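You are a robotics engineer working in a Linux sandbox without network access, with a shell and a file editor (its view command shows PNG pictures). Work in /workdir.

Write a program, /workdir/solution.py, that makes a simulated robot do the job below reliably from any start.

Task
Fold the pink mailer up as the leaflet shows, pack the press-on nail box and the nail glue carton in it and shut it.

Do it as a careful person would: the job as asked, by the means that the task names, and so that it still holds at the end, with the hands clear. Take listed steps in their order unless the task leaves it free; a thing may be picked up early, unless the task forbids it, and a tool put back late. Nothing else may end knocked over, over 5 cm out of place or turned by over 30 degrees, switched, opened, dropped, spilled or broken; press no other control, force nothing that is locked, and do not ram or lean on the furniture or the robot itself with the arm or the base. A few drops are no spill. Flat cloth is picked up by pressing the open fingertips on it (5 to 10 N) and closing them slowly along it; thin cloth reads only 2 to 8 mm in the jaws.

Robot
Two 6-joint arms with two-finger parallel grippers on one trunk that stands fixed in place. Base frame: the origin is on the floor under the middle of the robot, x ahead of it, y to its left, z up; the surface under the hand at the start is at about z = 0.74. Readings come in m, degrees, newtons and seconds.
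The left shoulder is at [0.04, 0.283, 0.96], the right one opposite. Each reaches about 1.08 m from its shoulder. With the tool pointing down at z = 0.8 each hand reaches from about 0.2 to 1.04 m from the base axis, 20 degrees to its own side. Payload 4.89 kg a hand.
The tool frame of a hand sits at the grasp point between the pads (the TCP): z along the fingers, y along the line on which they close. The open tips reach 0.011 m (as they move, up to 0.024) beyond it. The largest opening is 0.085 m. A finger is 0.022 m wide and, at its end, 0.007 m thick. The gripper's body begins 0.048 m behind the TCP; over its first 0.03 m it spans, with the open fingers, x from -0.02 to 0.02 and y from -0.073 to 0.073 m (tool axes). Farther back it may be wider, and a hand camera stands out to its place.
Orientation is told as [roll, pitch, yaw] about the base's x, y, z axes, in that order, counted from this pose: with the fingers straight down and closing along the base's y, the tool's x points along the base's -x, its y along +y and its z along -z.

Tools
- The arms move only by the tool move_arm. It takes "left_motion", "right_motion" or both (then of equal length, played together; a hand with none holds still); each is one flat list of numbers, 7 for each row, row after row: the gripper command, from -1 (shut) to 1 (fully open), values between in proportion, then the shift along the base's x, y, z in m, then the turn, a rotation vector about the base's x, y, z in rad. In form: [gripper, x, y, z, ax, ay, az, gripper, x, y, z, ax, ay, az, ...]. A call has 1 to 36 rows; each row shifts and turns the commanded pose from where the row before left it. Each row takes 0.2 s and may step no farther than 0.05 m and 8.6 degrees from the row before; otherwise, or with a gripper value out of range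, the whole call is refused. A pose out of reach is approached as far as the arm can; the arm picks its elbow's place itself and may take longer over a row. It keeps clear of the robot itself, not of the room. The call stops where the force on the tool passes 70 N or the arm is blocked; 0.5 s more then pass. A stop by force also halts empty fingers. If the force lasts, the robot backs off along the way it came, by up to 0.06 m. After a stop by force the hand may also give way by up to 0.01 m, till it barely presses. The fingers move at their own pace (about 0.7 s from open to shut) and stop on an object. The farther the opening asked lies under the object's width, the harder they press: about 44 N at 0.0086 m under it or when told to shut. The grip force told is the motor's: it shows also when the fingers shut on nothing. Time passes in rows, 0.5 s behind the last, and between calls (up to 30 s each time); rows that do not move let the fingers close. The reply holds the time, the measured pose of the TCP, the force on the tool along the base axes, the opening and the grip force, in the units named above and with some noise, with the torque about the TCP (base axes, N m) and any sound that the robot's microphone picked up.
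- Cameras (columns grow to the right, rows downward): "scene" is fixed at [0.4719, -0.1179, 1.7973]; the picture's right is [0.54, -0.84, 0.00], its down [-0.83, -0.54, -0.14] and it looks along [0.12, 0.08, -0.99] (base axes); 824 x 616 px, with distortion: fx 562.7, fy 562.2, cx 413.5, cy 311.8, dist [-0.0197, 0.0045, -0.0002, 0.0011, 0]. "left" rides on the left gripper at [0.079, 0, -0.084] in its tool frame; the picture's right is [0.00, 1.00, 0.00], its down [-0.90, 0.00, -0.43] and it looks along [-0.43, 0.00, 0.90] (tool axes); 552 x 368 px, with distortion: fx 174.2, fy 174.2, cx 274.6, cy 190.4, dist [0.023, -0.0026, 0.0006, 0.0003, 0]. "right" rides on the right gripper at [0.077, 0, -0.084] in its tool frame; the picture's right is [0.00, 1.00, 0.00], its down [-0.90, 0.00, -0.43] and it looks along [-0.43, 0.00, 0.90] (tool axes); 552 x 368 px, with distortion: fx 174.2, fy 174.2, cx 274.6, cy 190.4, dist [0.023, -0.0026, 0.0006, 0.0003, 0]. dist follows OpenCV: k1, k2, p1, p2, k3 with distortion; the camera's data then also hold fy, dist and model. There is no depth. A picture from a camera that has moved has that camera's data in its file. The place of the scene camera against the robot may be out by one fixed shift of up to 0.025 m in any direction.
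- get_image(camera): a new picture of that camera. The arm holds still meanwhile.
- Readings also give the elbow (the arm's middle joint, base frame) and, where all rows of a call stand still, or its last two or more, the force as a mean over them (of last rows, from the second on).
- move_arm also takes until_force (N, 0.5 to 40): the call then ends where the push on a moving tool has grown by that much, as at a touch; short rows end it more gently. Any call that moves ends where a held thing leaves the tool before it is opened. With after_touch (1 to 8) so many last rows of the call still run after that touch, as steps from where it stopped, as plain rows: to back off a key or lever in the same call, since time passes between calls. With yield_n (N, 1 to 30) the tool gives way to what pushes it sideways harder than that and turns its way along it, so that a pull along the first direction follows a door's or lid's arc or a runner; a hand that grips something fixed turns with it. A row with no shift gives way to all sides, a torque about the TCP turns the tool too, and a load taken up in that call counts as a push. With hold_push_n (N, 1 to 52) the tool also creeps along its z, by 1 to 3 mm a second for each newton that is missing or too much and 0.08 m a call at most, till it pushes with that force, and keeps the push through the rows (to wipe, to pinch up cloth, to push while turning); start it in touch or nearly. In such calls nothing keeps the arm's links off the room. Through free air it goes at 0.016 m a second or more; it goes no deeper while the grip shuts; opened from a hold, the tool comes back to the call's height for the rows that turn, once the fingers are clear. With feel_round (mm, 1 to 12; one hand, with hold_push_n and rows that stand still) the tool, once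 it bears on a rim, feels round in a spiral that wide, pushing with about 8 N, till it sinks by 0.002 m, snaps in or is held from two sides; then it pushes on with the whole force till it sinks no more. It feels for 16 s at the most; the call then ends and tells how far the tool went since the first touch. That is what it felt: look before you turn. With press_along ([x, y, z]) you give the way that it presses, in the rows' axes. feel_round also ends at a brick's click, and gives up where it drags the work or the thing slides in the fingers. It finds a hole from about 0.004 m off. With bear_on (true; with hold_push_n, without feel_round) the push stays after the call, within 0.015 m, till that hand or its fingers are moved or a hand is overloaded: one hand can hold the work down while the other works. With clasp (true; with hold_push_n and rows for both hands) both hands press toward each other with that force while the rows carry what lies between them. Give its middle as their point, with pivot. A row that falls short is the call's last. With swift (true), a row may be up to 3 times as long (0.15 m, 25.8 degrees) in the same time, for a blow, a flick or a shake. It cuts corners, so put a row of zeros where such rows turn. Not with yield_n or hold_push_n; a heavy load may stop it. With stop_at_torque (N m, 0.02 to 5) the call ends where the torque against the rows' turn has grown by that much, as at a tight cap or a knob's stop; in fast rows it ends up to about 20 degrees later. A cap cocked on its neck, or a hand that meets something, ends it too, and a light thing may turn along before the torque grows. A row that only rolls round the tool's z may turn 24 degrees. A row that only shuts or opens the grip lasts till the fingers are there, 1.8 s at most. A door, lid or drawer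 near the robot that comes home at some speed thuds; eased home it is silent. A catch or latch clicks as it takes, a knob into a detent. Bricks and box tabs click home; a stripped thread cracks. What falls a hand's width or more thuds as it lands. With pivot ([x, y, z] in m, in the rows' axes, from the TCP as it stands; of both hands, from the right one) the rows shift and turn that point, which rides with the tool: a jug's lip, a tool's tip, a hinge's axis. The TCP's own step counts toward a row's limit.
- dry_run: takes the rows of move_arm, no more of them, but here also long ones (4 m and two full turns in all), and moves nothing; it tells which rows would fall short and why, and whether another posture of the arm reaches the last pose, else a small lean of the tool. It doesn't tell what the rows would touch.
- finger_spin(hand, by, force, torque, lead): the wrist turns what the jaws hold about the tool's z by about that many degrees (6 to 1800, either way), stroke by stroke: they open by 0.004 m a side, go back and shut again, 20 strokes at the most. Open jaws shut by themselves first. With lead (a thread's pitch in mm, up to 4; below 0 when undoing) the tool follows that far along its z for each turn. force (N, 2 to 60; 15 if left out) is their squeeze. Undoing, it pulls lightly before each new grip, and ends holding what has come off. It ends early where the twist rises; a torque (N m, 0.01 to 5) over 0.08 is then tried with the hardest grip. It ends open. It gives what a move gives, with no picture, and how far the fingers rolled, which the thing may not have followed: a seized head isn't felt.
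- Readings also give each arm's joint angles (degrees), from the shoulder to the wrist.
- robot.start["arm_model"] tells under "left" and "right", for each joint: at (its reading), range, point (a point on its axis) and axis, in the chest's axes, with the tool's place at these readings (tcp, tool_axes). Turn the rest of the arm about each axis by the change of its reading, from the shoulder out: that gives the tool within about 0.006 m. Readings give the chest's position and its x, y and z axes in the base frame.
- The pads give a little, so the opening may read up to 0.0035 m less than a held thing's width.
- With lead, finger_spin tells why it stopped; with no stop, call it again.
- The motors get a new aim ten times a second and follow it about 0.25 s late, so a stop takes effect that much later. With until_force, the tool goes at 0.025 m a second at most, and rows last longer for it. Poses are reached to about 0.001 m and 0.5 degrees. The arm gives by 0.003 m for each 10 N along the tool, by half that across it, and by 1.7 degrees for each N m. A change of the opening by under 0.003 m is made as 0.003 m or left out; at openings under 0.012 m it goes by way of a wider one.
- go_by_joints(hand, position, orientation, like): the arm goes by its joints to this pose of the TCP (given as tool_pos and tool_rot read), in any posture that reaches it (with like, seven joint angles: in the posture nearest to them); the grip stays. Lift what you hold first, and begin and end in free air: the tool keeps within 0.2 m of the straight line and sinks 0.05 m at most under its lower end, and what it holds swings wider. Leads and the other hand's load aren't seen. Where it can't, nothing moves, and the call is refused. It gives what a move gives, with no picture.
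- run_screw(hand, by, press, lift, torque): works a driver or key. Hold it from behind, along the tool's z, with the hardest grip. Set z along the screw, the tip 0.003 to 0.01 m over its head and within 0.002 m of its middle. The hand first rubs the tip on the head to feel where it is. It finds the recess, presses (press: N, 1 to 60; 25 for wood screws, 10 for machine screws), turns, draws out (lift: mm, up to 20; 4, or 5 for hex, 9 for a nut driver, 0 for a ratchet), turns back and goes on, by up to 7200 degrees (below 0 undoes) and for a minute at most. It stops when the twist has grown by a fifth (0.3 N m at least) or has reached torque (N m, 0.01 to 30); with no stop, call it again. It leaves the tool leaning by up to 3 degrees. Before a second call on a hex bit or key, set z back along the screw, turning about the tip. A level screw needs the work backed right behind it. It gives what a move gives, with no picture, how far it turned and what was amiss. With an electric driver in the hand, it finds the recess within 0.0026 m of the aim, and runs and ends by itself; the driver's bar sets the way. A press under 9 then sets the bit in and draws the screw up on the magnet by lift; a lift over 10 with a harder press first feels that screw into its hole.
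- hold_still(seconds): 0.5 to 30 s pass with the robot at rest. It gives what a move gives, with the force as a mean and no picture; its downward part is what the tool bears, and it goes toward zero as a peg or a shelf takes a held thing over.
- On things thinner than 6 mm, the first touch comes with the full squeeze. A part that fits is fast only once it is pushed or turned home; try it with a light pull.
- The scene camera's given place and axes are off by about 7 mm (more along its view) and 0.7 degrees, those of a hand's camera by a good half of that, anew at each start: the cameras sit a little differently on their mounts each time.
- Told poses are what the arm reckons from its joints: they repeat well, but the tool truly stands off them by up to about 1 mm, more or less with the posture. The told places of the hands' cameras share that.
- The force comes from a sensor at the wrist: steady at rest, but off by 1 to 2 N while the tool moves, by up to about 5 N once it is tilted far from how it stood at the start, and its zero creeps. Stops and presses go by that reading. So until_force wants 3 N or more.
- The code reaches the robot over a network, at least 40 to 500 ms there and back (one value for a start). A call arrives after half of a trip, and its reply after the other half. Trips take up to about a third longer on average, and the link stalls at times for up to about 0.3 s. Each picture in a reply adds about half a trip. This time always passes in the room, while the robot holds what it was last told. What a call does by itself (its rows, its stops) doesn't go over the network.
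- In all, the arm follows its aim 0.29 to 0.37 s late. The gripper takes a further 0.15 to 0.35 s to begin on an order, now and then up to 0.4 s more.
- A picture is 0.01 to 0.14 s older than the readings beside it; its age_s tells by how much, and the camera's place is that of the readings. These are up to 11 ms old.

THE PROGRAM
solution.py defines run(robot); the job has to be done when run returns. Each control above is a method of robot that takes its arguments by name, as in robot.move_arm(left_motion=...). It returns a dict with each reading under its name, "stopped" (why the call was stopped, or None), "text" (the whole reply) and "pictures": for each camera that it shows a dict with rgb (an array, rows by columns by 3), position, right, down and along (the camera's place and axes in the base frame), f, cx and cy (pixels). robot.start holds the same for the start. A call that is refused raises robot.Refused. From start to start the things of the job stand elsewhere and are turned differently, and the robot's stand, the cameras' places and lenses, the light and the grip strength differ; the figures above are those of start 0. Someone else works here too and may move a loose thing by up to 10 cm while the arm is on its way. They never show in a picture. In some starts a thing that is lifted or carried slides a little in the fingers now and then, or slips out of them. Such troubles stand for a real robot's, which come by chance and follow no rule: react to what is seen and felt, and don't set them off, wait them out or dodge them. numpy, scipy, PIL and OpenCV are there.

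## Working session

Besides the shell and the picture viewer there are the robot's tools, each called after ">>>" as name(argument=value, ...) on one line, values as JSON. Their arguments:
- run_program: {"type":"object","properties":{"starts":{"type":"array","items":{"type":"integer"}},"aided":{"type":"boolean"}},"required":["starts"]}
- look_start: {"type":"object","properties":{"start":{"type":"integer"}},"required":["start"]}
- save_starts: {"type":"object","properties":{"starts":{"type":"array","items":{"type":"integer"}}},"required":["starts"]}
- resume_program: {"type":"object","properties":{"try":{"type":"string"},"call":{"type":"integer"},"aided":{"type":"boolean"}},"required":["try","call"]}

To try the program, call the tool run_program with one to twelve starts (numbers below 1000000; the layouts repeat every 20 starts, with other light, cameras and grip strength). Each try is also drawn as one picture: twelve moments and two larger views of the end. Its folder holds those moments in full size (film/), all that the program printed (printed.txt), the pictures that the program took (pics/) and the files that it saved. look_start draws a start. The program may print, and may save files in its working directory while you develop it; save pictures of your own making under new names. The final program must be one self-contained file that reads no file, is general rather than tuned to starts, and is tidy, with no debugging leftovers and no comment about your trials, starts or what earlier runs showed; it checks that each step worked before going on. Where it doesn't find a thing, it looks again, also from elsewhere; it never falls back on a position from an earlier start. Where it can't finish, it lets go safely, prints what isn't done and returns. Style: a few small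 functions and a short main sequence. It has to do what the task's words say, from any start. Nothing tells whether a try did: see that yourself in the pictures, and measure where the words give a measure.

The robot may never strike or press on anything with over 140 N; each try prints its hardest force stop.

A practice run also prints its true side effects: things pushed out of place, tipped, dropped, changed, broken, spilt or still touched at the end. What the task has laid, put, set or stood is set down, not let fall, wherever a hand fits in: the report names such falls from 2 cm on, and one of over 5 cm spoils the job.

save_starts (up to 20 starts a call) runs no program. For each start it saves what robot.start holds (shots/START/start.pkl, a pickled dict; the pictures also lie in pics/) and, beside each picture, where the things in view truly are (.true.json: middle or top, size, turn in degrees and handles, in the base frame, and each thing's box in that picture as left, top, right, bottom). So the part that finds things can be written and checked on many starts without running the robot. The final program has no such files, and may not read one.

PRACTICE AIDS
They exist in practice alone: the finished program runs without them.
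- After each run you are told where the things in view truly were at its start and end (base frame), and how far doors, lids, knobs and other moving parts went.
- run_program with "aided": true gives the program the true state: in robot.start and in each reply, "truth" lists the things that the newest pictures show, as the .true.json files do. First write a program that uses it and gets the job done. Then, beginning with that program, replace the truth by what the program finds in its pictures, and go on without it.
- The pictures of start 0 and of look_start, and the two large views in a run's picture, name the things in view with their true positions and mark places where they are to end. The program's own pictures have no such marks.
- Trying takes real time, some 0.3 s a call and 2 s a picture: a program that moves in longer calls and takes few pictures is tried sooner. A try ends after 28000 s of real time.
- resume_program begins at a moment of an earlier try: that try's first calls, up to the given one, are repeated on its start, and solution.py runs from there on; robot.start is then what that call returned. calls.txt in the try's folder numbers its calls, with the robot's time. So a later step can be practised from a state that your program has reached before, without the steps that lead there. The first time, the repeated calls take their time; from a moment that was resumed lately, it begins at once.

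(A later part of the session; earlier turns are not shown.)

```bash
cd /workdir; for r in runs/032_start*; do echo $r; grep -vE '^[0-9]+ ' $r/trace.txt | grep -E '^roll_side|^fold_ears' | tail -n +2 | cut -c1-150; done
```

```text
runs/032_start1
fold_ears-1 c156 p21 t302 489,-63,-1 q0.91 [-0.6 -2.2 -0.5] rFE81 rBE78
roll_side-1. c165 p22 t324 490,-63,-2 q0.90 [-0.3 -2.5 -0.7] rO38
roll_side-1 c182 p24 t370 CLICK 495,-64,-3 q0.92 [-0.4 -2.6 +0.0] F88 B87 lFE83/77 rFE91 rBE90 rO90 rT83 rI98
roll_side1 c204 p26 t428 CLICK 495,-64,-3 q0.87 [+0.0 -2.9 -0.4] F92 lFE87 lBE90 lO86 lT82 lI98
runs/032_start10
fold_ears-1 c211 p23 t399 491,-42,0 q0.94 [+1.5 -0.1 +0.1] rFE80 rBE78
roll_side-1. c220 p24 t421 493,-41,0 q0.96 [+0.9 +0.6 +0.0] rO38
roll_side-1 c237 p26 t471 CLICK 498,-36,-3 q0.94 [+1.0 +0.6 +0.4] F86 B87 rFE91 rBE90 rO89 rT83 rI98
roll_side1 c263 p28 t539 CLICK 497,-36,-2 q0.92 [+1.3 +0.6 +0.5] F90 lFE85/90 lBE90 lO89 lT83 lI98
runs/032_start11
fold_ears1 c105 p19 t204 494,79,0 q0.86 [+2.5 -0.5 +0.3] lFE82 lBE79
roll_side1. c114 p20 t225 495,78,1 q0.90 [+1.5 -1.5 +0.7] lO37
roll_side1 c147 p22 t297 499,82,2 q0.84 [+2.0 -1.0 +0.3] F63 B57 lO51 lT34/29 lI76/67 rBE77
roll_side1 c158 p24 t333 505,8,3 q0.89 [+1.8 +0.0 +0.1] F68 lO23 lT29 lI68 rBE79
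roll_side1. c174 p27 t370 494,78,0 q0.87 [+2.2 -1.4 +0.4] F69 lO15/23
roll_side1 c187 p29 t409 498,123,1 q0.79 [+1.5 -0.9 +0.4] F66 lFE30/83 lO5/13 lT14/29 lI84/70 rFE81/72 rBE73/62 rT16 rI-11
fold_ears1 c204 p33 t447 493,80,19 q0.90 [+3.1 -1.5 -0.3] F68 B50 lFE80 lO10 lT4/21 rBE63
fold_ears-1 c221 p37 t486 490,81,0 q0.82 [+1.7 -0.9 +0.0] F69 rFE82 rBE82
roll_side1. c230 p38 t507 492,80,0 q0.85 [+1.2 -0.9 +0.1]
roll_side1 c243 p40 t545 492,80,-0 q0.85 [+1.4 -2.1 -0.0] B58 tuck3 lO16/7 lI77/56
roll_side: stopped in row 4 (left hand): the force on the tool passed its limit at 70 N (the readings are from after the stop); the commanded pose is 
roll_side1 c251 p42 t563 494,81,-0 q0.83 [+1.6 -1.3 -0.0] B53
roll_side: stopped in row 4 (left hand): the force on the tool passed its limit at 70 N (the readings are from after the stop); the commanded pose is 
roll_side1 c259 p44 t579 492,81,0 q0.79 [+1.2 -1.9 +0.0] lO20/8
runs/032_start12
fold_ears1 c157 p21 t300 492,80,0 q0.92 [+0.9 +0.9 +0.3] lFE81 lBE79
roll_side1. c166 p22 t322 493,79,0 q0.93 [+0.6 -0.0 +0.4] lO36
roll_side1 c183 p24 t374 CLICK 495,81,1 q0.94 [+0.7 +1.7 +0.1] F92 B87 lFE90 lBE90 lO89 lT83 lI98 rFE82/75 rBE76
roll_side-1 c205 p26 t436 CLICK 496,80,1 q0.93 [+0.6 +1.3 -0.3] rFE91 rBE90 rO89 rT83 rI98
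runs/032_start13
fold_ears1 c183 p23 t332 492,5,1 q0.96 [+0.1 +0.6 +0.5] lFE83 lBE81
roll_side1. c192 p24 t354 492,4,2 q0.92 [-0.2 +0.4 -0.2] lO36
roll_side1 c209 p26 t407 CLICK 495,2,3 q0.94 [-0.2 +1.1 -0.2] F89 B88 lFE91 lBE90 lO89 lT83 lI98
roll_side-1 c231 p28 t463 CLICK 494,2,3 q0.93 [-0.1 +0.9 -0.2] rFE91 rBE90 rO88 rT83 rI98
runs/032_start14
fold_ears1 c133 p21 t265 496,74,0 q0.95 [-0.2 -0.2 +0.1] lFE83 lBE80
roll_side1. c142 p22 t287 495,74,0 q0.95 [-1.4 -0.0 +0.3] lO37
roll_side1 c167 p24 t360 498,78,-0 q0.91 [-0.8 -0.4 -0.3] B58 lO47 lT30/39 lI76/68 rFE81/74 rBE77
roll_side1 c186 p26 t411 CLICK 504,79,0 q0.94 [+0.2 -0.1 -0.6] F89 B88 lFE91 lBE90 lO89 lT83/78 lI98 rFE81/70
roll_side-1 c209 p28 t470 CLICK 504,75,0 q0.94 [-0.4 +0.2 +0.1] rFE91 rBE90 rO88 rT83 rI98
runs/032_start15
fold_ears1 c132 p21 t289 491,3,-0 q0.95 [+0.4 -1.3 -0.3] lFE82 lBE81
roll_side1. c141 p22 t313 491,2,-0 q0.95 [-1.1 -1.8 -0.4] lO37
roll_side1 c157 p24 t353 CLICK 492,-4,0 q0.93 [+0.2 -2.0 +0.0] F87 B86 lFE90 lBE90 lO88 lT83 lI98
roll_side-1 c182 p26 t422 CLICK 492,-3,-0 q0.93 [-0.1 -2.2 -0.2] rFE91 rBE90 rO89 rT83 rI98
runs/032_start2
fold_ears1 c204 p23 t370 490,3,-0 q0.92 [+0.8 -1.8 -0.2] lFE82 lBE79
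roll_side1. c213 p24 t392 488,2,-0 q0.92 [-0.1 -2.0 -0.4] lO37
roll_side1 c230 p26 t447 CLICK 490,-1,0 q0.94 [-0.1 -1.4 -0.6] F88 B87 lFE91 lBE90 lO88 lT83 lI98
roll_side-1 c252 p28 t507 CLICK 489,-1,0 q0.93 [+1.1 -1.4 +0.2] rFE91 rBE90 rO89 rT83 rI98
runs/032_start3
fold_ears-1 c185 p23 t333 491,-27,0 q0.91 [-0.5 +0.4 +0.3] rFE82 rBE78
roll_side-1. c194 p24 t354 491,-26,0 q0.94 [-0.3 +0.8 +0.1] rO38
roll_side-1 c214 p26 t405 CLICK 496,-22,-1 q0.94 [+0.3 +0.9 +0.7] F88 B88 rFE91 rBE90 rO89 rT83 rI98
roll_side1 c236 p28 t462 CLICK 497,-22,-1 q0.93 [-0.3 +1.1 -0.0] F92 lFE90 lBE90 lO89 lT83 lI98
runs/032_start4
fold_ears-1 c106 p19 t206 483,-47,-0 q0.95 [-1.0 +0.6 -0.2] rFE82 rBE77
roll_side-1. c115 p20 t227 480,-47,-0 q0.94 [-1.8 +0.7 -0.2] rO38
roll_side-1 c141 p22 t291 483,-48,0 q0.95 [-1.1 -0.1 +0.1] B58 rO53 rT36 rI72
roll_side-1 c165 p24 t352 485,-50,-0 q0.96 [-1.4 +1.2 -0.2]
roll_side-1 c189 p26 t422 485,-52,-1 q0.95 [-1.2 +0.4 +0.5] lFE82/74
roll_side-1 c213 p28 t482 488,-54,-1 q0.92 [-1.3 +0.5 +0.4] lFE82/68 lBE79
roll_side-1 c237 p30 t542 490,-40,-1 q0.94 [-1.3 -0.1 -0.1] B55 lFE82/61 lBE63 rO48
fold_ears1 c247 p32 t567 488,-40,-1 q0.95 [-1.7 +0.3 -0.1] B52 lFE82 lBE83
roll_side-1 c271 p34 t634 490,-41,-1 q0.96 [-0.8 +0.8 -0.1] B59 rO52
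runs/032_start6
fold_ears1 c106 p19 t201 490,7,0 q0.88 [-0.4 -1.3 +0.4] lFE82 lBE80
roll_side1. c115 p20 t221 489,5,0 q0.92 [-0.4 -1.6 +0.4] lO37
roll_side1 c136 p22 t267 CLICK 490,1,2 q0.94 [+0.5 -1.3 -0.4] F87 B87 lFE91 lBE90 lO88 lT83 lI98
roll_side-1 c162 p24 t330 CLICK 492,1,2 q0.92 [-0.0 -0.8 -0.5] rFE91 rBE90 rO89 rT83 rI98
runs/032_start8
fold_ears1 c132 p21 t263 486,50,1 q0.94 [-0.1 -0.1 +0.5] lFE83 lBE79
roll_side1. c141 p22 t284 484,50,1 q0.93 [-0.0 -1.1 -0.1] lO37
roll_side1 c173 p24 t369 484,49,2 q0.78 [-0.0 -0.6 -0.3] F89/83 B82 lFE84/89 lBE80/90 lO90 lT36/78 lI72/101
roll_side-1 c199 p26 t437 CLICK 484,50,2 q0.93 [-0.3 -0.8 -0.2] B86 rFE90 rBE90 rO90 rT83 rI98
```

>>> run_program(starts=[4,8,11,13,27,36,25,29,20,37,38,39], aided=true)

```text
start 4: the program ran to its end; ended at 487 s after 216 calls; force stops 0; side effects: none; picture: runs/035_start4/film.png
truly, at the start (base frame, m): pink mailer middle [0.514, -0.122, 0.741], turned -41.0 degrees; press-on nail box middle [0.584, 0.261, 0.748], turned -110.0 degrees; pink mailer inside top [0.517, -0.119, 0.743], turned -41.0 degrees; nail glue carton middle [0.556, -0.378, 0.748], turned -64.0 degrees; pink mailer right front ear middle [0.547, -0.259, 0.741], turned to -0.0 degrees (shut 90.0, open 0.0); pink mailer right inner wall middle [0.657, -0.245, 0.741], turned to 0.0 degrees (shut 90.0, open 0.0); pink mailer right wall top middle [0.632, -0.224, 0.741], turned to 0.0 degrees (shut 90.0, open 0.0); pink mailer left lid wing middle [0.545, 0.071, 0.741], turned to 0.0 degrees (shut 90.0, open 0.0); pink mailer right outer wall middle [0.607, -0.203, 0.741], turned to -0.0 degrees (shut 90.0, open 0.0); pink mailer left back ear middle [0.482, 0.014, 0.741], turned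 to 0.0 degrees (shut 90.0, open 0.0); pink mailer lid middle [0.623, 0.003, 0.741], turned to -0.0 degrees (shut 90.0, open 0.0); pink mailer tuck flap middle [0.674, 0.062, 0.741], turned to -0.0 degrees (shut 90.0, open 0.0); pink mailer front wall middle [0.46, -0.185, 0.741], turned to 0.0 degrees (shut 90.0, open 0.0); pink mailer back wall middle [0.569, -0.059, 0.741], turned to -0.0 degrees (shut 90.0, open 0.0); pink mailer right back ear middle [0.654, -0.134, 0.741], turned to 0.0 degrees (shut 90.0, open 0.0); pink mailer left outer wall middle [0.421, -0.042, 0.741], turned to -0.0 degrees (shut 90.0, open 0.0)
truly, at the end (base frame, m): pink mailer left wall top middle [0.496, 0.046, 0.801], turned to 80.0 degrees (shut 90.0, open 0.0); pink mailer right wall top middle [0.489, -0.135, 0.801], turned to 80.4 degrees (shut 90.0, open 0.0); pink mailer left lid wing middle [0.497, 0.037, 0.777], turned to 90.9 degrees (shut 90.0, open 0.0); pink mailer right lid wing middle [0.491, -0.126, 0.777], turned to 90.5 degrees (shut 90.0, open 0.0); pink mailer left inner wall middle [0.496, 0.042, 0.773], turned to 99.2 degrees (shut 90.0, open 0.0); pink mailer left outer wall middle [0.496, 0.049, 0.771], turned to 89.6 degrees (shut 90.0, open 0.0); pink mailer right inner wall middle [0.49, -0.131, 0.773], turned to 98.8 degrees (shut 90.0, open 0.0); pink mailer right outer wall middle [0.489, -0.138, 0.771], turned to 89.6 degrees (shut 90.0, open 0.0); pink mailer lid middle [0.493, -0.045, 0.798], turned to 91.3 degrees (shut 90.0, open 0.0); pink mailer front wall middle [0.438, -0.043, 0.771], turned to 89.2 degrees (shut 90.0, open 0.0); pink mailer tuck flap middle [0.441, -0.043, 0.77], turned to 88.2 degrees (shut 90.0, open 0.0); pink mailer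 back wall middle [0.546, -0.047, 0.771], turned to 91.2 degrees (shut 90.0, open 0.0)
truly, parts that move: pink mailer right front ear turns from 90 (shut) to 0 (open) degrees: -0 at the start, -0 to 92.6 on the way, 89.5 at the end; pink mailer right inner wall turns from 90 (shut) to 0 (open) degrees: 0 at the start, 0 to 107.6 on the way, 98.8 at the end; pink mailer right wall top turns from 90 (shut) to 0 (open) degrees: 0 at the start, 0 to 98.8 on the way, 80.4 at the end; pink mailer left lid wing turns from 90 (shut) to 0 (open) degrees: 0 at the start, -1.2 to 172 on the way, 90.9 at the end; pink mailer right outer wall turns from 90 (shut) to 0 (open) degrees: -0 at the start, -0 to 90.5 on the way, 89.6 at the end; pink mailer left back ear turns from 90 (shut) to 0 (open) degrees: 0 at the start, 0 to 94.2 on the way, 89.5 at the end; pink mailer lid turns from 90 (shut) to 0 (open) degrees: -0 at the start, -34.7 to 91.3 on the way, 91.3 at the end; pink mailer tuck flap turns from 90 (shut) to 0 (open) degrees: -0 at the start, -1.3 to 112.7 on the way, 88.2 at the end

start 8: the program ran to its end; ended at 520 s after 224 calls; force stops 0; side effects: none; picture: runs/035_start8/film.png
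truly, at the start (base frame, m): pink mailer middle [0.513, 0.084, 0.741], turned -103.0 degrees; press-on nail box middle [0.588, 0.399, 0.748], turned -31.0 degrees; pink mailer inside top [0.517, 0.083, 0.743], turned -103.0 degrees; nail glue carton middle [0.536, -0.312, 0.748], turned 171.0 degrees; pink mailer right back ear middle [0.567, -0.045, 0.741], turned to 0.0 degrees (shut 90.0, open 0.0); pink mailer right inner wall middle [0.47, -0.099, 0.741], turned to 0.0 degrees (shut 90.0, open 0.0); pink mailer right wall top middle [0.477, -0.068, 0.741], turned to 0.0 degrees (shut 90.0, open 0.0); pink mailer right outer wall middle [0.485, -0.036, 0.741], turned to -0.0 degrees (shut 90.0, open 0.0); pink mailer right lid wing middle [0.651, -0.055, 0.741], turned to 0.0 degrees (shut 90.0, open 0.0); pink mailer right front ear middle [0.407, -0.008, 0.741], turned to -0.0 degrees (shut 90.0, open 0.0); pink mailer back wall middle [0.594, 0.065, 0.741], turned to -0.0 degrees (shut 90.0, open 0.0); pink mailer lid middle [0.674, 0.046, 0.741], turned to -0.0 degrees (shut 90.0, open 0.0); pink mailer left inner wall middle [0.556, 0.267, 0.741], turned to 0.0 degrees (shut 90.0, open 0.0); pink mailer left wall top middle [0.549, 0.236, 0.741], turned to 0.0 degrees (shut 90.0, open 0.0); pink mailer front wall middle [0.432, 0.103, 0.741], turned to 0.0 degrees (shut 90.0, open 0.0); pink mailer tuck flap middle [0.75, 0.028, 0.741], turned to -0.0 degrees (shut 90.0, open 0.0)
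truly, at the end (base frame, m): pink mailer left wall top middle [0.492, 0.14, 0.801], turned to 80.2 degrees (shut 90.0, open 0.0); pink mailer right wall top middle [0.493, -0.04, 0.801], turned to 87.7 degrees (shut 90.0, open 0.0); pink mailer right lid wing middle [0.494, -0.032, 0.777], turned to 91.3 degrees (shut 90.0, open 0.0); pink mailer left lid wing middle [0.493, 0.131, 0.777], turned to 91.5 degrees (shut 90.0, open 0.0); pink mailer left inner wall middle [0.492, 0.136, 0.773], turned to 99.0 degrees (shut 90.0, open 0.0); pink mailer right outer wall middle [0.493, -0.044, 0.771], turned to 89.5 degrees (shut 90.0, open 0.0); pink mailer right inner wall middle [0.493, -0.036, 0.772], turned to 91.6 degrees (shut 90.0, open 0.0); pink mailer left outer wall middle [0.492, 0.143, 0.771], turned to 89.6 degrees (shut 90.0, open 0.0); pink mailer lid middle [0.493, 0.05, 0.798], turned to 91.4 degrees (shut 90.0, open 0.0); pink mailer front wall middle [0.438, 0.05, 0.771], turned to 89.3 degrees (shut 90.0, open 0.0); pink mailer tuck flap middle [0.441, 0.05, 0.77], turned to 88.1 degrees (shut 90.0, open 0.0); pink mailer back wall middle [0.546, 0.05, 0.771], turned to 91.1 degrees (shut 90.0, open 0.0)
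truly, parts that move: pink mailer right back ear turns from 90 (shut) to 0 (open) degrees: 0 at the start, 0 to 93.8 on the way, 89.5 at the end; pink mailer right inner wall turns from 90 (shut) to 0 (open) degrees: 0 at the start, 0 to 109.1 on the way, 91.6 at the end; pink mailer right wall top turns from 90 (shut) to 0 (open) degrees: 0 at the start, 0 to 99.1 on the way, 87.7 at the end; pink mailer right outer wall turns from 90 (shut) to 0 (open) degrees: -0 at the start, -0 to 90.6 on the way, 89.5 at the end; pink mailer right lid wing turns from 90 (shut) to 0 (open) degrees: 0 at the start, -1.4 to 172 on the way, 91.3 at the end; pink mailer right front ear turns from 90 (shut) to 0 (open) degrees: -0 at the start, -0.1 to 94.1 on the way, 89.5 at the end; pink mailer back wall turns from 90 (shut) to 0 (open) degrees: -0 at the start, -0 to 123.8 on the way, 91.1 at the end; pink mailer lid turns from 90 (shut) to 0 (open) degrees: -0 at the start, -34.3 to 91.4 on the way, 91.4 at the end

start 11: the program ran to its end; ended at 507 s after 225 calls; force stops 0; side effects: none; picture: runs/035_start11/film.png
truly, at the start (base frame, m): pink mailer middle [0.421, 0.066, 0.741], turned -136.0 degrees; press-on nail box middle [0.488, 0.385, 0.748], turned 128.0 degrees; pink mailer inside top [0.424, 0.064, 0.743], turned -136.0 degrees; nail glue carton middle [0.473, -0.238, 0.748], turned -92.0 degrees; pink mailer tuck flap middle [0.59, -0.109, 0.741], turned to -0.0 degrees (shut 90.0, open 0.0); pink mailer left inner wall middle [0.556, 0.197, 0.741], turned to 0.0 degrees (shut 90.0, open 0.0); pink mailer left front ear middle [0.446, 0.204, 0.741], turned to -0.0 degrees (shut 90.0, open 0.0); pink mailer left wall top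 middle [0.533, 0.175, 0.741], turned to 0.0 degrees (shut 90.0, open 0.0); pink mailer left outer wall middle [0.51, 0.152, 0.741], turned to -0.0 degrees (shut 90.0, open 0.0); pink mailer lid middle [0.536, -0.053, 0.741], turned to -0.0 degrees (shut 90.0, open 0.0); pink mailer right lid wing middle [0.462, -0.125, 0.741], turned to 0.0 degrees (shut 90.0, open 0.0); pink mailer left lid wing middle [0.611, 0.019, 0.741], turned to 0.0 degrees (shut 90.0, open 0.0); pink mailer front wall middle [0.363, 0.126, 0.741], turned to 0.0 degrees (shut 90.0, open 0.0); pink mailer left back ear middle [0.56, 0.086, 0.741], turned to 0.0 degrees (shut 90.0, open 0.0); leaflet middle [0.813, 0.123, 0.873], turned -97.0 degrees; pink mailer back wall middle [0.479, 0.006, 0.741], turned to -0.0 degrees (shut 90.0, open 0.0)
truly, at the end (base frame, m): pink mailer right wall top middle [0.507, -0.016, 0.801], turned to 87.5 degrees (shut 90.0, open 0.0); pink mailer left wall top middle [0.509, 0.165, 0.801], turned to 81.1 degrees (shut 90.0, open 0.0); pink mailer right lid wing middle [0.508, -0.007, 0.777], turned to 91.1 degrees (shut 90.0, open 0.0); pink mailer left lid wing middle [0.51, 0.156, 0.777], turned to 90.6 degrees (shut 90.0, open 0.0); pink mailer right outer wall middle [0.507, -0.019, 0.771], turned to 89.5 degrees (shut 90.0, open 0.0); pink mailer right inner wall middle [0.507, -0.012, 0.772], turned to 91.8 degrees (shut 90.0, open 0.0); pink mailer left inner wall middle [0.509, 0.161, 0.773], turned to 98.1 degrees (shut 90.0, open 0.0); pink mailer left outer wall middle [0.509, 0.168, 0.771], turned to 89.6 degrees (shut 90.0, open 0.0); pink mailer lid middle [0.508, 0.074, 0.798], turned to 91.3 degrees (shut 90.0, open 0.0); pink mailer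 front wall middle [0.454, 0.075, 0.771], turned to 89.2 degrees (shut 90.0, open 0.0); pink mailer tuck flap middle [0.457, 0.075, 0.77], turned to 88.3 degrees (shut 90.0, open 0.0); pink mailer back wall middle [0.561, 0.074, 0.771], turned to 91.2 degrees (shut 90.0, open 0.0); leaflet middle [0.813, 0.123, 0.873], turned -97.0 degrees
truly, parts that move: pink mailer tuck flap turns from 90 (shut) to 0 (open) degrees: -0 at the start, -1.5 to 116.4 on the way, 88.3 at the end; pink mailer left inner wall turns from 90 (shut) to 0 (open) degrees: 0 at the start, 0 to 104.2 on the way, 98.1 at the end; pink mailer left front ear turns from 90 (shut) to 0 (open) degrees: -0 at the start, -0.1 to 90 on the way, 89.5 at the end; pink mailer left wall top turns from 90 (shut) to 0 (open) degrees: 0 at the start, 0 to 97.7 on the way, 81.1 at the end; pink mailer left outer wall turns from 90 (shut) to 0 (open) degrees: -0 at the start, -0 to 90.4 on the way, 89.6 at the end; pink mailer lid turns from 90 (shut) to 0 (open) degrees: -0 at the start, -34.9 to 91.3 on the way, 91.3 at the end; pink mailer right lid wing turns from 90 (shut) to 0 (open) degrees: 0 at the start, -1.3 to 172 on the way, 91.1 at the end; pink mailer left lid wing turns from 90 (shut) to 0 (open) degrees: 0 at the start, 0 to 172 on the way, 90.6 at the end

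start 13: the program ran to its end; ended at 665 s after 278 calls; force stops 0; side effects: none; picture: runs/035_start13/film.png
truly, at the start (base frame, m): pink mailer middle [0.558, -0.01, 0.741], turned -73.0 degrees; press-on nail box middle [0.574, 0.34, 0.748], turned -151.0 degrees; pink mailer inside top [0.562, -0.009, 0.743], turned -73.0 degrees; nail glue carton middle [0.637, -0.345, 0.748], turned 73.0 degrees; pink mailer right inner wall middle [0.614, -0.19, 0.741], turned to 0.0 degrees (shut 90.0, open 0.0); pink mailer left lid wing middle [0.687, 0.138, 0.741], turned to 0.0 degrees (shut 90.0, open 0.0); pink mailer right wall top middle [0.604, -0.159, 0.741], turned to 0.0 degrees (shut 90.0, open 0.0); pink mailer right outer wall middle [0.595, -0.128, 0.741], turned to -0.0 degrees (shut 90.0, open 0.0); pink mailer right back ear middle [0.67, -0.094, 0.741], turned to 0.0 degrees (shut 90.0, open 0.0); pink mailer left back ear middle [0.604, 0.123, 0.741], turned to 0.0 degrees (shut 90.0, open 0.0); pink mailer right lid wing middle [0.748, -0.06, 0.741], turned to 0.0 degrees (shut 90.0, open 0.0); pink mailer right front ear middle [0.513, -0.143, 0.741], turned to -0.0 degrees (shut 90.0, open 0.0); pink mailer left inner wall middle [0.503, 0.17, 0.741], turned to 0.0 degrees (shut 90.0, open 0.0); pink mailer left wall top middle [0.513, 0.139, 0.741], turned to 0.0 degrees (shut 90.0, open 0.0); pink mailer left outer wall middle [0.522, 0.108, 0.741], turned to -0.0 degrees (shut 90.0, open 0.0); pink mailer lid middle [0.717, 0.039, 0.741], turned to -0.0 degrees (shut 90.0, open 0.0)
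truly, at the end (base frame, m): pink mailer right wall top middle [0.492, -0.08, 0.801], turned to 83.8 degrees (shut 90.0, open 0.0); pink mailer left wall top middle [0.497, 0.101, 0.801], turned to 87.9 degrees (shut 90.0, open 0.0); pink mailer right lid wing middle [0.493, -0.071, 0.777], turned to 91.0 degrees (shut 90.0, open 0.0); pink mailer left lid wing middle [0.498, 0.092, 0.777], turned to 90.9 degrees (shut 90.0, open 0.0); pink mailer right inner wall middle [0.492, -0.076, 0.772], turned to 95.4 degrees (shut 90.0, open 0.0); pink mailer right outer wall middle [0.492, -0.083, 0.771], turned to 89.6 degrees (shut 90.0, open 0.0); pink mailer left outer wall middle [0.497, 0.104, 0.771], turned to 89.5 degrees (shut 90.0, open 0.0); pink mailer left inner wall middle [0.497, 0.097, 0.772], turned to 91.4 degrees (shut 90.0, open 0.0); pink mailer lid middle [0.495, 0.011, 0.798], turned to 91.3 degrees (shut 90.0, open 0.0); pink mailer front wall middle [0.44, 0.012, 0.771], turned to 89.2 degrees (shut 90.0, open 0.0); pink mailer tuck flap middle [0.443, 0.012, 0.77], turned to 88.3 degrees (shut 90.0, open 0.0); pink mailer back wall middle [0.548, 0.009, 0.771], turned to 91.2 degrees (shut 90.0, open 0.0)
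truly, parts that move: pink mailer right inner wall turns from 90 (shut) to 0 (open) degrees: 0 at the start, 0 to 108.1 on the way, 95.4 at the end; pink mailer left lid wing turns from 90 (shut) to 0 (open) degrees: 0 at the start, 0 to 172 on the way, 90.9 at the end; pink mailer right wall top turns from 90 (shut) to 0 (open) degrees: 0 at the start, 0 to 98.9 on the way, 83.8 at the end; pink mailer right outer wall turns from 90 (shut) to 0 (open) degrees: -0 at the start, -0 to 90.4 on the way, 89.6 at the end; pink mailer right back ear turns from 90 (shut) to 0 (open) degrees: 0 at the start, 0 to 90 on the way, 89.5 at the end; pink mailer left back ear turns from 90 (shut) to 0 (open) degrees: 0 at the start, 0 to 90.3 on the way, 89.5 at the end; pink mailer right lid wing turns from 90 (shut) to 0 (open) degrees: 0 at the start, -1.5 to 172 on the way, 91 at the end; pink mailer right front ear turns from 90 (shut) to 0 (open) degrees: -0 at the start, -0 to 90 on the way, 89.5 at the end

start 27: the program ran to its end; ended at 574 s after 222 calls; force stops 0; side effects: none; picture: runs/035_start27/film.png
truly, at the start (base frame, m): pink mailer middle [0.391, -0.058, 0.741], turned -114.0 degrees; press-on nail box middle [0.469, 0.3, 0.748], turned -103.0 degrees; pink mailer inside top [0.395, -0.06, 0.743], turned -114.0 degrees; nail glue carton middle [0.46, -0.342, 0.748], turned 82.0 degrees; pink mailer right lid wing middle [0.502, -0.22, 0.741], turned to 0.0 degrees (shut 90.0, open 0.0); pink mailer left inner wall middle [0.467, 0.114, 0.741], turned to 0.0 degrees (shut 90.0, open 0.0); pink mailer tuck flap middle [0.614, -0.156, 0.741], turned to -0.0 degrees (shut 90.0, open 0.0); pink mailer right back ear middle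 [0.421, -0.195, 0.741], turned to 0.0 degrees (shut 90.0, open 0.0); pink mailer lid middle [0.543, -0.125, 0.741], turned to -0.0 degrees (shut 90.0, open 0.0); pink mailer left wall top middle [0.454, 0.085, 0.741], turned to 0.0 degrees (shut 90.0, open 0.0); pink mailer left outer wall middle [0.441, 0.055, 0.741], turned to -0.0 degrees (shut 90.0, open 0.0); pink mailer back wall middle [0.468, -0.092, 0.741], turned to -0.0 degrees (shut 90.0, open 0.0); pink mailer left back ear middle [0.513, 0.013, 0.741], turned to 0.0 degrees (shut 90.0, open 0.0); pink mailer left front ear middle [0.362, 0.079, 0.741], turned to -0.0 degrees (shut 90.0, open 0.0); pink mailer right wall top middle [0.329, -0.201, 0.741], turned to 0.0 degrees (shut 90.0, open 0.0); pink mailer right outer wall middle [0.342, -0.171, 0.741], turned to -0.0 degrees (shut 90.0, open 0.0)
truly, at the end (base frame, m): pink mailer right wall top middle [0.459, -0.1, 0.801], turned to 79.9 degrees (shut 90.0, open 0.0); pink mailer left wall top middle [0.475, 0.08, 0.8], turned to 90.7 degrees (shut 90.0, open 0.0); pink mailer right lid wing middle [0.461, -0.091, 0.777], turned to 92.0 degrees (shut 90.0, open 0.0); pink mailer right inner wall middle [0.46, -0.096, 0.773], turned to 99.3 degrees (shut 90.0, open 0.0); pink mailer left lid wing middle [0.475, 0.071, 0.777], turned to 91.8 degrees (shut 90.0, open 0.0); pink mailer right outer wall middle [0.459, -0.103, 0.771], turned to 89.6 degrees (shut 90.0, open 0.0); pink mailer left outer wall middle [0.475, 0.083, 0.771], turned to 89.5 degrees (shut 90.0, open 0.0); pink mailer left inner wall middle [0.475, 0.076, 0.771], turned to 88.6 degrees (shut 90.0, open 0.0); pink mailer lid middle [0.468, -0.01, 0.798], turned to 91.3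 degrees (shut 90.0, open 0.0); pink mailer front wall middle [0.413, -0.005, 0.771], turned to 89.2 degrees (shut 90.0, open 0.0); pink mailer tuck flap middle [0.416, -0.006, 0.77], turned to 88.2 degrees (shut 90.0, open 0.0); pink mailer back wall middle [0.52, -0.015, 0.771], turned to 91.2 degrees (shut 90.0, open 0.0); leaflet middle [0.824, -0.068, 0.873], turned -76.0 degrees
truly, parts that move: pink mailer right lid wing turns from 90 (shut) to 0 (open) degrees: 0 at the start, 0 to 172 on the way, 92 at the end; pink mailer left inner wall turns from 90 (shut) to 0 (open) degrees: 0 at the start, 0 to 106.1 on the way, 88.6 at the end; pink mailer tuck flap turns from 90 (shut) to 0 (open) degrees: -0 at the start, -1.5 to 110.8 on the way, 88.2 at the end; pink mailer right back ear turns from 90 (shut) to 0 (open) degrees: 0 at the start, 0 to 92.8 on the way, 89.5 at the end; pink mailer lid turns from 90 (shut) to 0 (open) degrees: -0 at the start, -35.5 to 91.3 on the way, 91.3 at the end; pink mailer left wall top turns from 90 (shut) to 0 (open) degrees: 0 at the start, 0 to 99.1 on the way, 90.7 at the end; pink mailer left outer wall turns from 90 (shut) to 0 (open) degrees: -0 at the start, -0 to 90.4 on the way, 89.5 at the end; pink mailer back wall turns from 90 (shut) to 0 (open) degrees: -0 at the start, -0 to 124.6 on the way, 91.2 at the end

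start 36: the program ran to its end; ended at 606 s after 259 calls; force stops 0; side effects: none; picture: runs/035_start36/film.png
truly, at the start (base frame, m): pink mailer middle [0.445, 0.019, 0.741], turned -96.0 degrees; press-on nail box middle [0.507, 0.37, 0.748], turned 158.0 degrees; pink mailer inside top [0.449, 0.019, 0.743], turned -96.0 degrees; nail glue carton middle [0.521, -0.223, 0.748], turned -101.0 degrees; pink mailer right back ear middle [0.515, -0.102, 0.741], turned to 0.0 degrees (shut 90.0, open 0.0); pink mailer right lid wing middle [0.599, -0.101, 0.741], turned to 0.0 degrees (shut 90.0, open 0.0); pink mailer right wall top middle [0.428, -0.136, 0.741], turned to 0.0 degrees (shut 90.0, open 0.0); pink mailer right outer wall middle [0.432, -0.103, 0.741], turned to -0.0 degrees (shut 90.0, open 0.0); pink mailer right inner wall middle [0.425, -0.168, 0.741], turned to 0.0 degrees (shut 90.0, open 0.0); pink mailer back wall middle [0.528, 0.01, 0.741], turned to -0.0 degrees (shut 90.0, open 0.0); pink mailer lid middle [0.61, 0.002, 0.741], turned to -0.0 degrees (shut 90.0, open 0.0); pink mailer tuck flap middle [0.687, -0.007, 0.741], turned to -0.0 degrees (shut 90.0, open 0.0); pink mailer right front ear middle [0.351, -0.085, 0.741], turned to -0.0 degrees (shut 90.0, open 0.0); pink mailer left inner wall middle [0.465, 0.206, 0.741], turned to 0.0 degrees (shut 90.0, open 0.0); pink mailer left wall top middle [0.462, 0.174, 0.741], turned to 0.0 degrees (shut 90.0, open 0.0); pink mailer front wall middle [0.362, 0.028, 0.741], turned to 0.0 degrees (shut 90.0, open 0.0)
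truly, at the end (base frame, m): pink mailer right wall top middle [0.496, -0.01, 0.801], turned to 80.5 degrees (shut 90.0, open 0.0); pink mailer left wall top middle [0.498, 0.171, 0.801], turned to 87.3 degrees (shut 90.0, open 0.0); pink mailer left lid wing middle [0.499, 0.162, 0.777], turned to 90.8 degrees (shut 90.0, open 0.0); pink mailer right lid wing middle [0.497, -0.001, 0.777], turned to 90.8 degrees (shut 90.0, open 0.0); pink mailer right inner wall middle [0.496, -0.006, 0.773], turned to 98.7 degrees (shut 90.0, open 0.0); pink mailer left outer wall middle [0.498, 0.174, 0.771], turned to 89.5 degrees (shut 90.0, open 0.0); pink mailer left inner wall middle [0.498, 0.167, 0.772], turned to 92.0 degrees (shut 90.0, open 0.0); pink mailer right outer wall middle [0.496, -0.013, 0.771], turned to 89.6 degrees (shut 90.0, open 0.0); pink mailer lid middle [0.497, 0.081, 0.798], turned to 91.3 degrees (shut 90.0, open 0.0); pink mailer front wall middle [0.443, 0.081, 0.771], turned to 89.2 degrees (shut 90.0, open 0.0); pink mailer tuck flap middle [0.446, 0.081, 0.77], turned to 88.3 degrees (shut 90.0, open 0.0); pink mailer back wall middle [0.55, 0.08, 0.771], turned to 91.2 degrees (shut 90.0, open 0.0); leaflet middle [0.863, -0.043, 0.873], turned -88.0 degrees
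truly, parts that move: pink mailer right back ear turns from 90 (shut) to 0 (open) degrees: 0 at the start, 0 to 93.5 on the way, 90 at the end; pink mailer right lid wing turns from 90 (shut) to 0 (open) degrees: 0 at the start, -1 to 172 on the way, 90.8 at the end; pink mailer right wall top turns from 90 (shut) to 0 (open) degrees: 0 at the start, 0 to 98.7 on the way, 80.5 at the end; pink mailer right outer wall turns from 90 (shut) to 0 (open) degrees: -0 at the start, -0 to 90.5 on the way, 89.6 at the end; pink mailer right inner wall turns from 90 (shut) to 0 (open) degrees: 0 at the start, 0 to 106.8 on the way, 98.7 at the end; pink mailer back wall turns from 90 (shut) to 0 (open) degrees: -0 at the start, -0 to 124.2 on the way, 91.2 at the end; pink mailer lid turns from 90 (shut) to 0 (open) degrees: -0 at the start, -36.2 to 91.3 on the way, 91.3 at the end; pink mailer tuck flap turns from 90 (shut) to 0 (open) degrees: -0 at the start, -2.1 to 114.5 on the way, 88.3 at the end

start 25: the program ran to its end; ended at 556 s after 225 calls; force stops 0; side effects: none; picture: runs/035_start25/film.png
truly, at the start (base frame, m): pink mailer middle [0.499, 0.055, 0.741], turned -76.0 degrees; press-on nail box middle [0.545, 0.36, 0.748], turned 150.0 degrees; pink mailer inside top [0.503, 0.056, 0.743], turned -76.0 degrees; nail glue carton middle [0.579, -0.315, 0.748], turned -132.0 degrees; pink mailer left inner wall middle [0.454, 0.237, 0.741], turned to 0.0 degrees (shut 90.0, open 0.0); pink mailer left back ear middle [0.552, 0.185, 0.741], turned to 0.0 degrees (shut 90.0, open 0.0); pink mailer left lid wing middle [0.636, 0.195, 0.741], turned to 0.0 degrees (shut 90.0, open 0.0); pink mailer left wall top middle [0.462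, 0.206, 0.741], turned to 0.0 degrees (shut 90.0, open 0.0); pink mailer left outer wall middle [0.47, 0.174, 0.741], turned to -0.0 degrees (shut 90.0, open 0.0); pink mailer right inner wall middle [0.544, -0.128, 0.741], turned to 0.0 degrees (shut 90.0, open 0.0); pink mailer right wall top middle [0.537, -0.097, 0.741], turned to 0.0 degrees (shut 90.0, open 0.0); pink mailer right outer wall middle [0.529, -0.065, 0.741], turned to -0.0 degrees (shut 90.0, open 0.0); pink mailer right back ear middle [0.606, -0.036, 0.741], turned to 0.0 degrees (shut 90.0, open 0.0); pink mailer left front ear middle [0.392, 0.145, 0.741], turned to -0.0 degrees (shut 90.0, open 0.0); pink mailer lid middle [0.66, 0.094, 0.741], turned to -0.0 degrees (shut 90.0, open 0.0); pink mailer back wall middle [0.58, 0.075, 0.741], turned to -0.0 degrees (shut 90.0, open 0.0)
truly, at the end (base frame, m): pink mailer right wall top middle [0.496, -0.064, 0.8], turned to 90.6 degrees (shut 90.0, open 0.0); pink mailer left wall top middle [0.5, 0.116, 0.801], turned to 79.0 degrees (shut 90.0, open 0.0); pink mailer right lid wing middle [0.497, -0.055, 0.777], turned to 92.0 degrees (shut 90.0, open 0.0); pink mailer left lid wing middle [0.501, 0.107, 0.777], turned to 91.8 degrees (shut 90.0, open 0.0); pink mailer right outer wall middle [0.496, -0.068, 0.771], turned to 89.5 degrees (shut 90.0, open 0.0); pink mailer right inner wall middle [0.496, -0.061, 0.771], turned to 88.7 degrees (shut 90.0, open 0.0); pink mailer left inner wall middle [0.5, 0.112, 0.773], turned to 100.1 degrees (shut 90.0, open 0.0); pink mailer left outer wall middle [0.5, 0.119, 0.771], turned to 89.6 degrees (shut 90.0, open 0.0); pink mailer lid middle [0.498, 0.026, 0.798], turned to 91.3 degrees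 (shut 90.0, open 0.0); pink mailer front wall middle [0.444, 0.027, 0.771], turned to 89.2 degrees (shut 90.0, open 0.0); pink mailer tuck flap middle [0.447, 0.027, 0.77], turned to 88.2 degrees (shut 90.0, open 0.0); pink mailer back wall middle [0.551, 0.025, 0.771], turned to 91.2 degrees (shut 90.0, open 0.0)
truly, parts that move: pink mailer left inner wall turns from 90 (shut) to 0 (open) degrees: 0 at the start, 0 to 110.9 on the way, 100.1 at the end; pink mailer left back ear turns from 90 (shut) to 0 (open) degrees: 0 at the start, 0 to 89.8 on the way, 89.5 at the end; pink mailer left lid wing turns from 90 (shut) to 0 (open) degrees: 0 at the start, 0 to 172 on the way, 91.8 at the end; pink mailer left wall top turns from 90 (shut) to 0 (open) degrees: 0 at the start, 0 to 80.2 on the way, 79 at the end; pink mailer left outer wall turns from 90 (shut) to 0 (open) degrees: -0 at the start, -0 to 90.3 on the way, 89.6 at the end; pink mailer right inner wall turns from 90 (shut) to 0 (open) degrees: 0 at the start, 0 to 105.8 on the way, 88.7 at the end; pink mailer right wall top turns from 90 (shut) to 0 (open) degrees: 0 at the start, 0 to 99 on the way, 90.6 at the end; pink mailer right outer wall turns from 90 (shut) to 0 (open) degrees: -0 at the start, -0 to 90.4 on the way, 89.5 at the end

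start 29: the program ran to its end; ended at 516 s after 218 calls; force stops 0; side effects: none; picture: runs/035_start29/film.png
truly, at the start (base frame, m): pink mailer middle [0.503, -0.051, 0.741], turned -90.0 degrees; press-on nail box middle [0.596, 0.233, 0.748], turned 58.0 degrees; pink mailer inside top [0.507, -0.051, 0.743], turned -90.0 degrees; nail glue carton middle [0.575, -0.335, 0.748], turned -110.0 degrees; pink mailer left inner wall middle [0.504, 0.137, 0.741], turned to 0.0 degrees (shut 90.0, open 0.0); pink mailer left wall top middle [0.504, 0.105, 0.741], turned to 0.0 degrees (shut 90.0, open 0.0); pink mailer left outer wall middle [0.503, 0.072, 0.741], turned to -0.0 degrees (shut 90.0, open 0.0); pink mailer left back ear middle [0.585, 0.063, 0.741], turned to 0.0 degrees (shut 90.0, open 0.0); pink mailer left front ear middle [0.421, 0.063, 0.741], turned to -0.0 degrees (shut 90.0, open 0.0); pink mailer left lid wing middle [0.669, 0.052, 0.741], turned to 0.0 degrees (shut 90.0, open 0.0); pink mailer back wall middle [0.586, -0.051, 0.741], turned to -0.0 degrees (shut 90.0, open 0.0); pink mailer front wall middle [0.42, -0.05, 0.741], turned to 0.0 degrees (shut 90.0, open 0.0); pink mailer lid middle [0.668, -0.052, 0.741], turned to -0.0 degrees (shut 90.0, open 0.0); pink mailer right inner wall middle [0.502, -0.239, 0.741], turned to 0.0 degrees (shut 90.0, open 0.0); pink mailer right lid wing middle [0.668, -0.155, 0.741], turned to 0.0 degrees (shut 90.0, open 0.0); pink mailer right back ear middle [0.584, -0.165, 0.741], turned to 0.0 degrees (shut 90.0, open 0.0)
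truly, at the end (base frame, m): pink mailer left wall top middle [0.507, 0.043, 0.801], turned to 90.2 degrees (shut 90.0, open 0.0); pink mailer right wall top middle [0.495, -0.137, 0.801], turned to 80.9 degrees (shut 90.0, open 0.0); pink mailer left lid wing middle [0.507, 0.034, 0.777], turned to 91.6 degrees (shut 90.0, open 0.0); pink mailer right lid wing middle [0.496, -0.128, 0.777], turned to 90.9 degrees (shut 90.0, open 0.0); pink mailer left outer wall middle [0.507, 0.046, 0.771], turned to 89.5 degrees (shut 90.0, open 0.0); pink mailer left inner wall middle [0.507, 0.039, 0.772], turned to 89.1 degrees (shut 90.0, open 0.0); pink mailer right inner wall middle [0.495, -0.133, 0.773], turned to 98.3 degrees (shut 90.0, open 0.0); pink mailer right outer wall middle [0.495, -0.14, 0.771], turned to 89.6 degrees (shut 90.0, open 0.0); pink mailer lid middle [0.501, -0.047, 0.798], turned to 91.3 degrees (shut 90.0, open 0.0); pink mailer front wall middle [0.447, -0.043, 0.771], turned to 89.2 degrees (shut 90.0, open 0.0); pink mailer tuck flap middle [0.45, -0.043, 0.77], turned to 88.3 degrees (shut 90.0, open 0.0); pink mailer back wall middle [0.554, -0.051, 0.771], turned to 91.2 degrees (shut 90.0, open 0.0)
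truly, parts that move: pink mailer left inner wall turns from 90 (shut) to 0 (open) degrees: 0 at the start, 0 to 109.6 on the way, 89.1 at the end; pink mailer left wall top turns from 90 (shut) to 0 (open) degrees: 0 at the start, 0 to 98.9 on the way, 90.2 at the end; pink mailer left outer wall turns from 90 (shut) to 0 (open) degrees: -0 at the start, -0 to 90.4 on the way, 89.5 at the end; pink mailer left back ear turns from 90 (shut) to 0 (open) degrees: 0 at the start, 0 to 90 on the way, 89.5 at the end; pink mailer left front ear turns from 90 (shut) to 0 (open) degrees: -0 at the start, -0 to 90 on the way, 89.5 at the end; pink mailer left lid wing turns from 90 (shut) to 0 (open) degrees: 0 at the start, -1.4 to 172 on the way, 91.6 at the end; pink mailer back wall turns from 90 (shut) to 0 (open) degrees: -0 at the start, -0 to 124.5 on the way, 91.2 at the end; pink mailer front wall turns from 90 (shut) to 0 (open) degrees: 0 at the start, 0 to 131.6 on the way, 89.2 at the end

start 20: the program ran to its end; ended at 687 s after 280 calls; force stops 0; side effects: none; picture: runs/035_start20/film.png
truly, at the start (base frame, m): pink mailer middle [0.596, -0.043, 0.741], turned -95.0 degrees; press-on nail box middle [0.676, 0.312, 0.748], turned 112.0 degrees; pink mailer inside top [0.6, -0.044, 0.743], turned -95.0 degrees; nail glue carton middle [0.676, -0.412, 0.748], turned -113.0 degrees; pink mailer right inner wall middle [0.581, -0.231, 0.741], turned to 0.0 degrees (shut 90.0, open 0.0); pink mailer right wall top middle [0.583, -0.199, 0.741], turned to 0.0 degrees (shut 90.0, open 0.0); pink mailer right outer wall middle [0.586, -0.166, 0.741], turned to -0.0 degrees (shut 90.0, open 0.0); pink mailer right back ear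 middle [0.668, -0.163, 0.741], turned to 0.0 degrees (shut 90.0, open 0.0); pink mailer right front ear middle [0.505, -0.15, 0.741], turned to -0.0 degrees (shut 90.0, open 0.0); pink mailer right lid wing middle [0.753, -0.16, 0.741], turned to 0.0 degrees (shut 90.0, open 0.0); pink mailer left inner wall middle [0.611, 0.144, 0.741], turned to 0.0 degrees (shut 90.0, open 0.0); pink mailer left wall top middle [0.608, 0.112, 0.741], turned to 0.0 degrees (shut 90.0, open 0.0); pink mailer left front ear middle [0.523, 0.076, 0.741], turned to -0.0 degrees (shut 90.0, open 0.0); pink mailer left outer wall middle [0.606, 0.079, 0.741], turned to -0.0 degrees (shut 90.0, open 0.0); pink mailer back wall middle [0.679, -0.05, 0.741], turned to -0.0 degrees (shut 90.0, open 0.0); pink mailer front wall middle [0.513, -0.037, 0.741], turned to 0.0 degrees (shut 90.0, open 0.0)
truly, at the end (base frame, m): pink mailer left wall top middle [0.531, 0.042, 0.8], turned to 92.8 degrees (shut 90.0, open 0.0); pink mailer right wall top middle [0.532, -0.139, 0.801], turned to 80.7 degrees (shut 90.0, open 0.0); pink mailer left lid wing middle [0.532, 0.033, 0.777], turned to 90.9 degrees (shut 90.0, open 0.0); pink mailer left outer wall middle [0.531, 0.045, 0.771], turned to 89.5 degrees (shut 90.0, open 0.0); pink mailer left inner wall middle [0.531, 0.038, 0.771], turned to 86.5 degrees (shut 90.0, open 0.0); pink mailer right lid wing middle [0.533, -0.13, 0.777], turned to 90.7 degrees (shut 90.0, open 0.0); pink mailer right inner wall middle [0.532, -0.135, 0.773], turned to 98.5 degrees (shut 90.0, open 0.0); pink mailer lid middle [0.532, -0.049, 0.798], turned to 91.3 degrees (shut 90.0, open 0.0); pink mailer right outer wall middle [0.532, -0.142, 0.771],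 turned to 89.6 degrees (shut 90.0, open 0.0); pink mailer front wall middle [0.477, -0.049, 0.771], turned to 89.2 degrees (shut 90.0, open 0.0); pink mailer tuck flap middle [0.48, -0.049, 0.77], turned to 88.3 degrees (shut 90.0, open 0.0); pink mailer back wall middle [0.585, -0.048, 0.771], turned to 91.2 degrees (shut 90.0, open 0.0)
truly, parts that move: pink mailer right inner wall turns from 90 (shut) to 0 (open) degrees: 0 at the start, 0 to 121.5 on the way, 98.5 at the end; pink mailer right wall top turns from 90 (shut) to 0 (open) degrees: 0 at the start, 0 to 95.9 on the way, 80.7 at the end; pink mailer right outer wall turns from 90 (shut) to 0 (open) degrees: -0 at the start, -0 to 90.5 on the way, 89.6 at the end; pink mailer right back ear turns from 90 (shut) to 0 (open) degrees: 0 at the start, 0 to 89.9 on the way, 89.5 at the end; pink mailer right front ear turns from 90 (shut) to 0 (open) degrees: -0 at the start, -0 to 89.9 on the way, 89.5 at the end; pink mailer right lid wing turns from 90 (shut) to 0 (open) degrees: 0 at the start, 0 to 172 on the way, 90.7 at the end; pink mailer left inner wall turns from 90 (shut) to 0 (open) degrees: 0 at the start, 0 to 109.8 on the way, 86.5 at the end; pink mailer left wall top turns from 90 (shut) to 0 (open) degrees: 0 at the start, 0 to 99 on the way, 92.8 at the end

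start 37: the program ran to its end; ended at 446 s after 206 calls; force stops 0; side effects: none; picture: runs/035_start37/film.png
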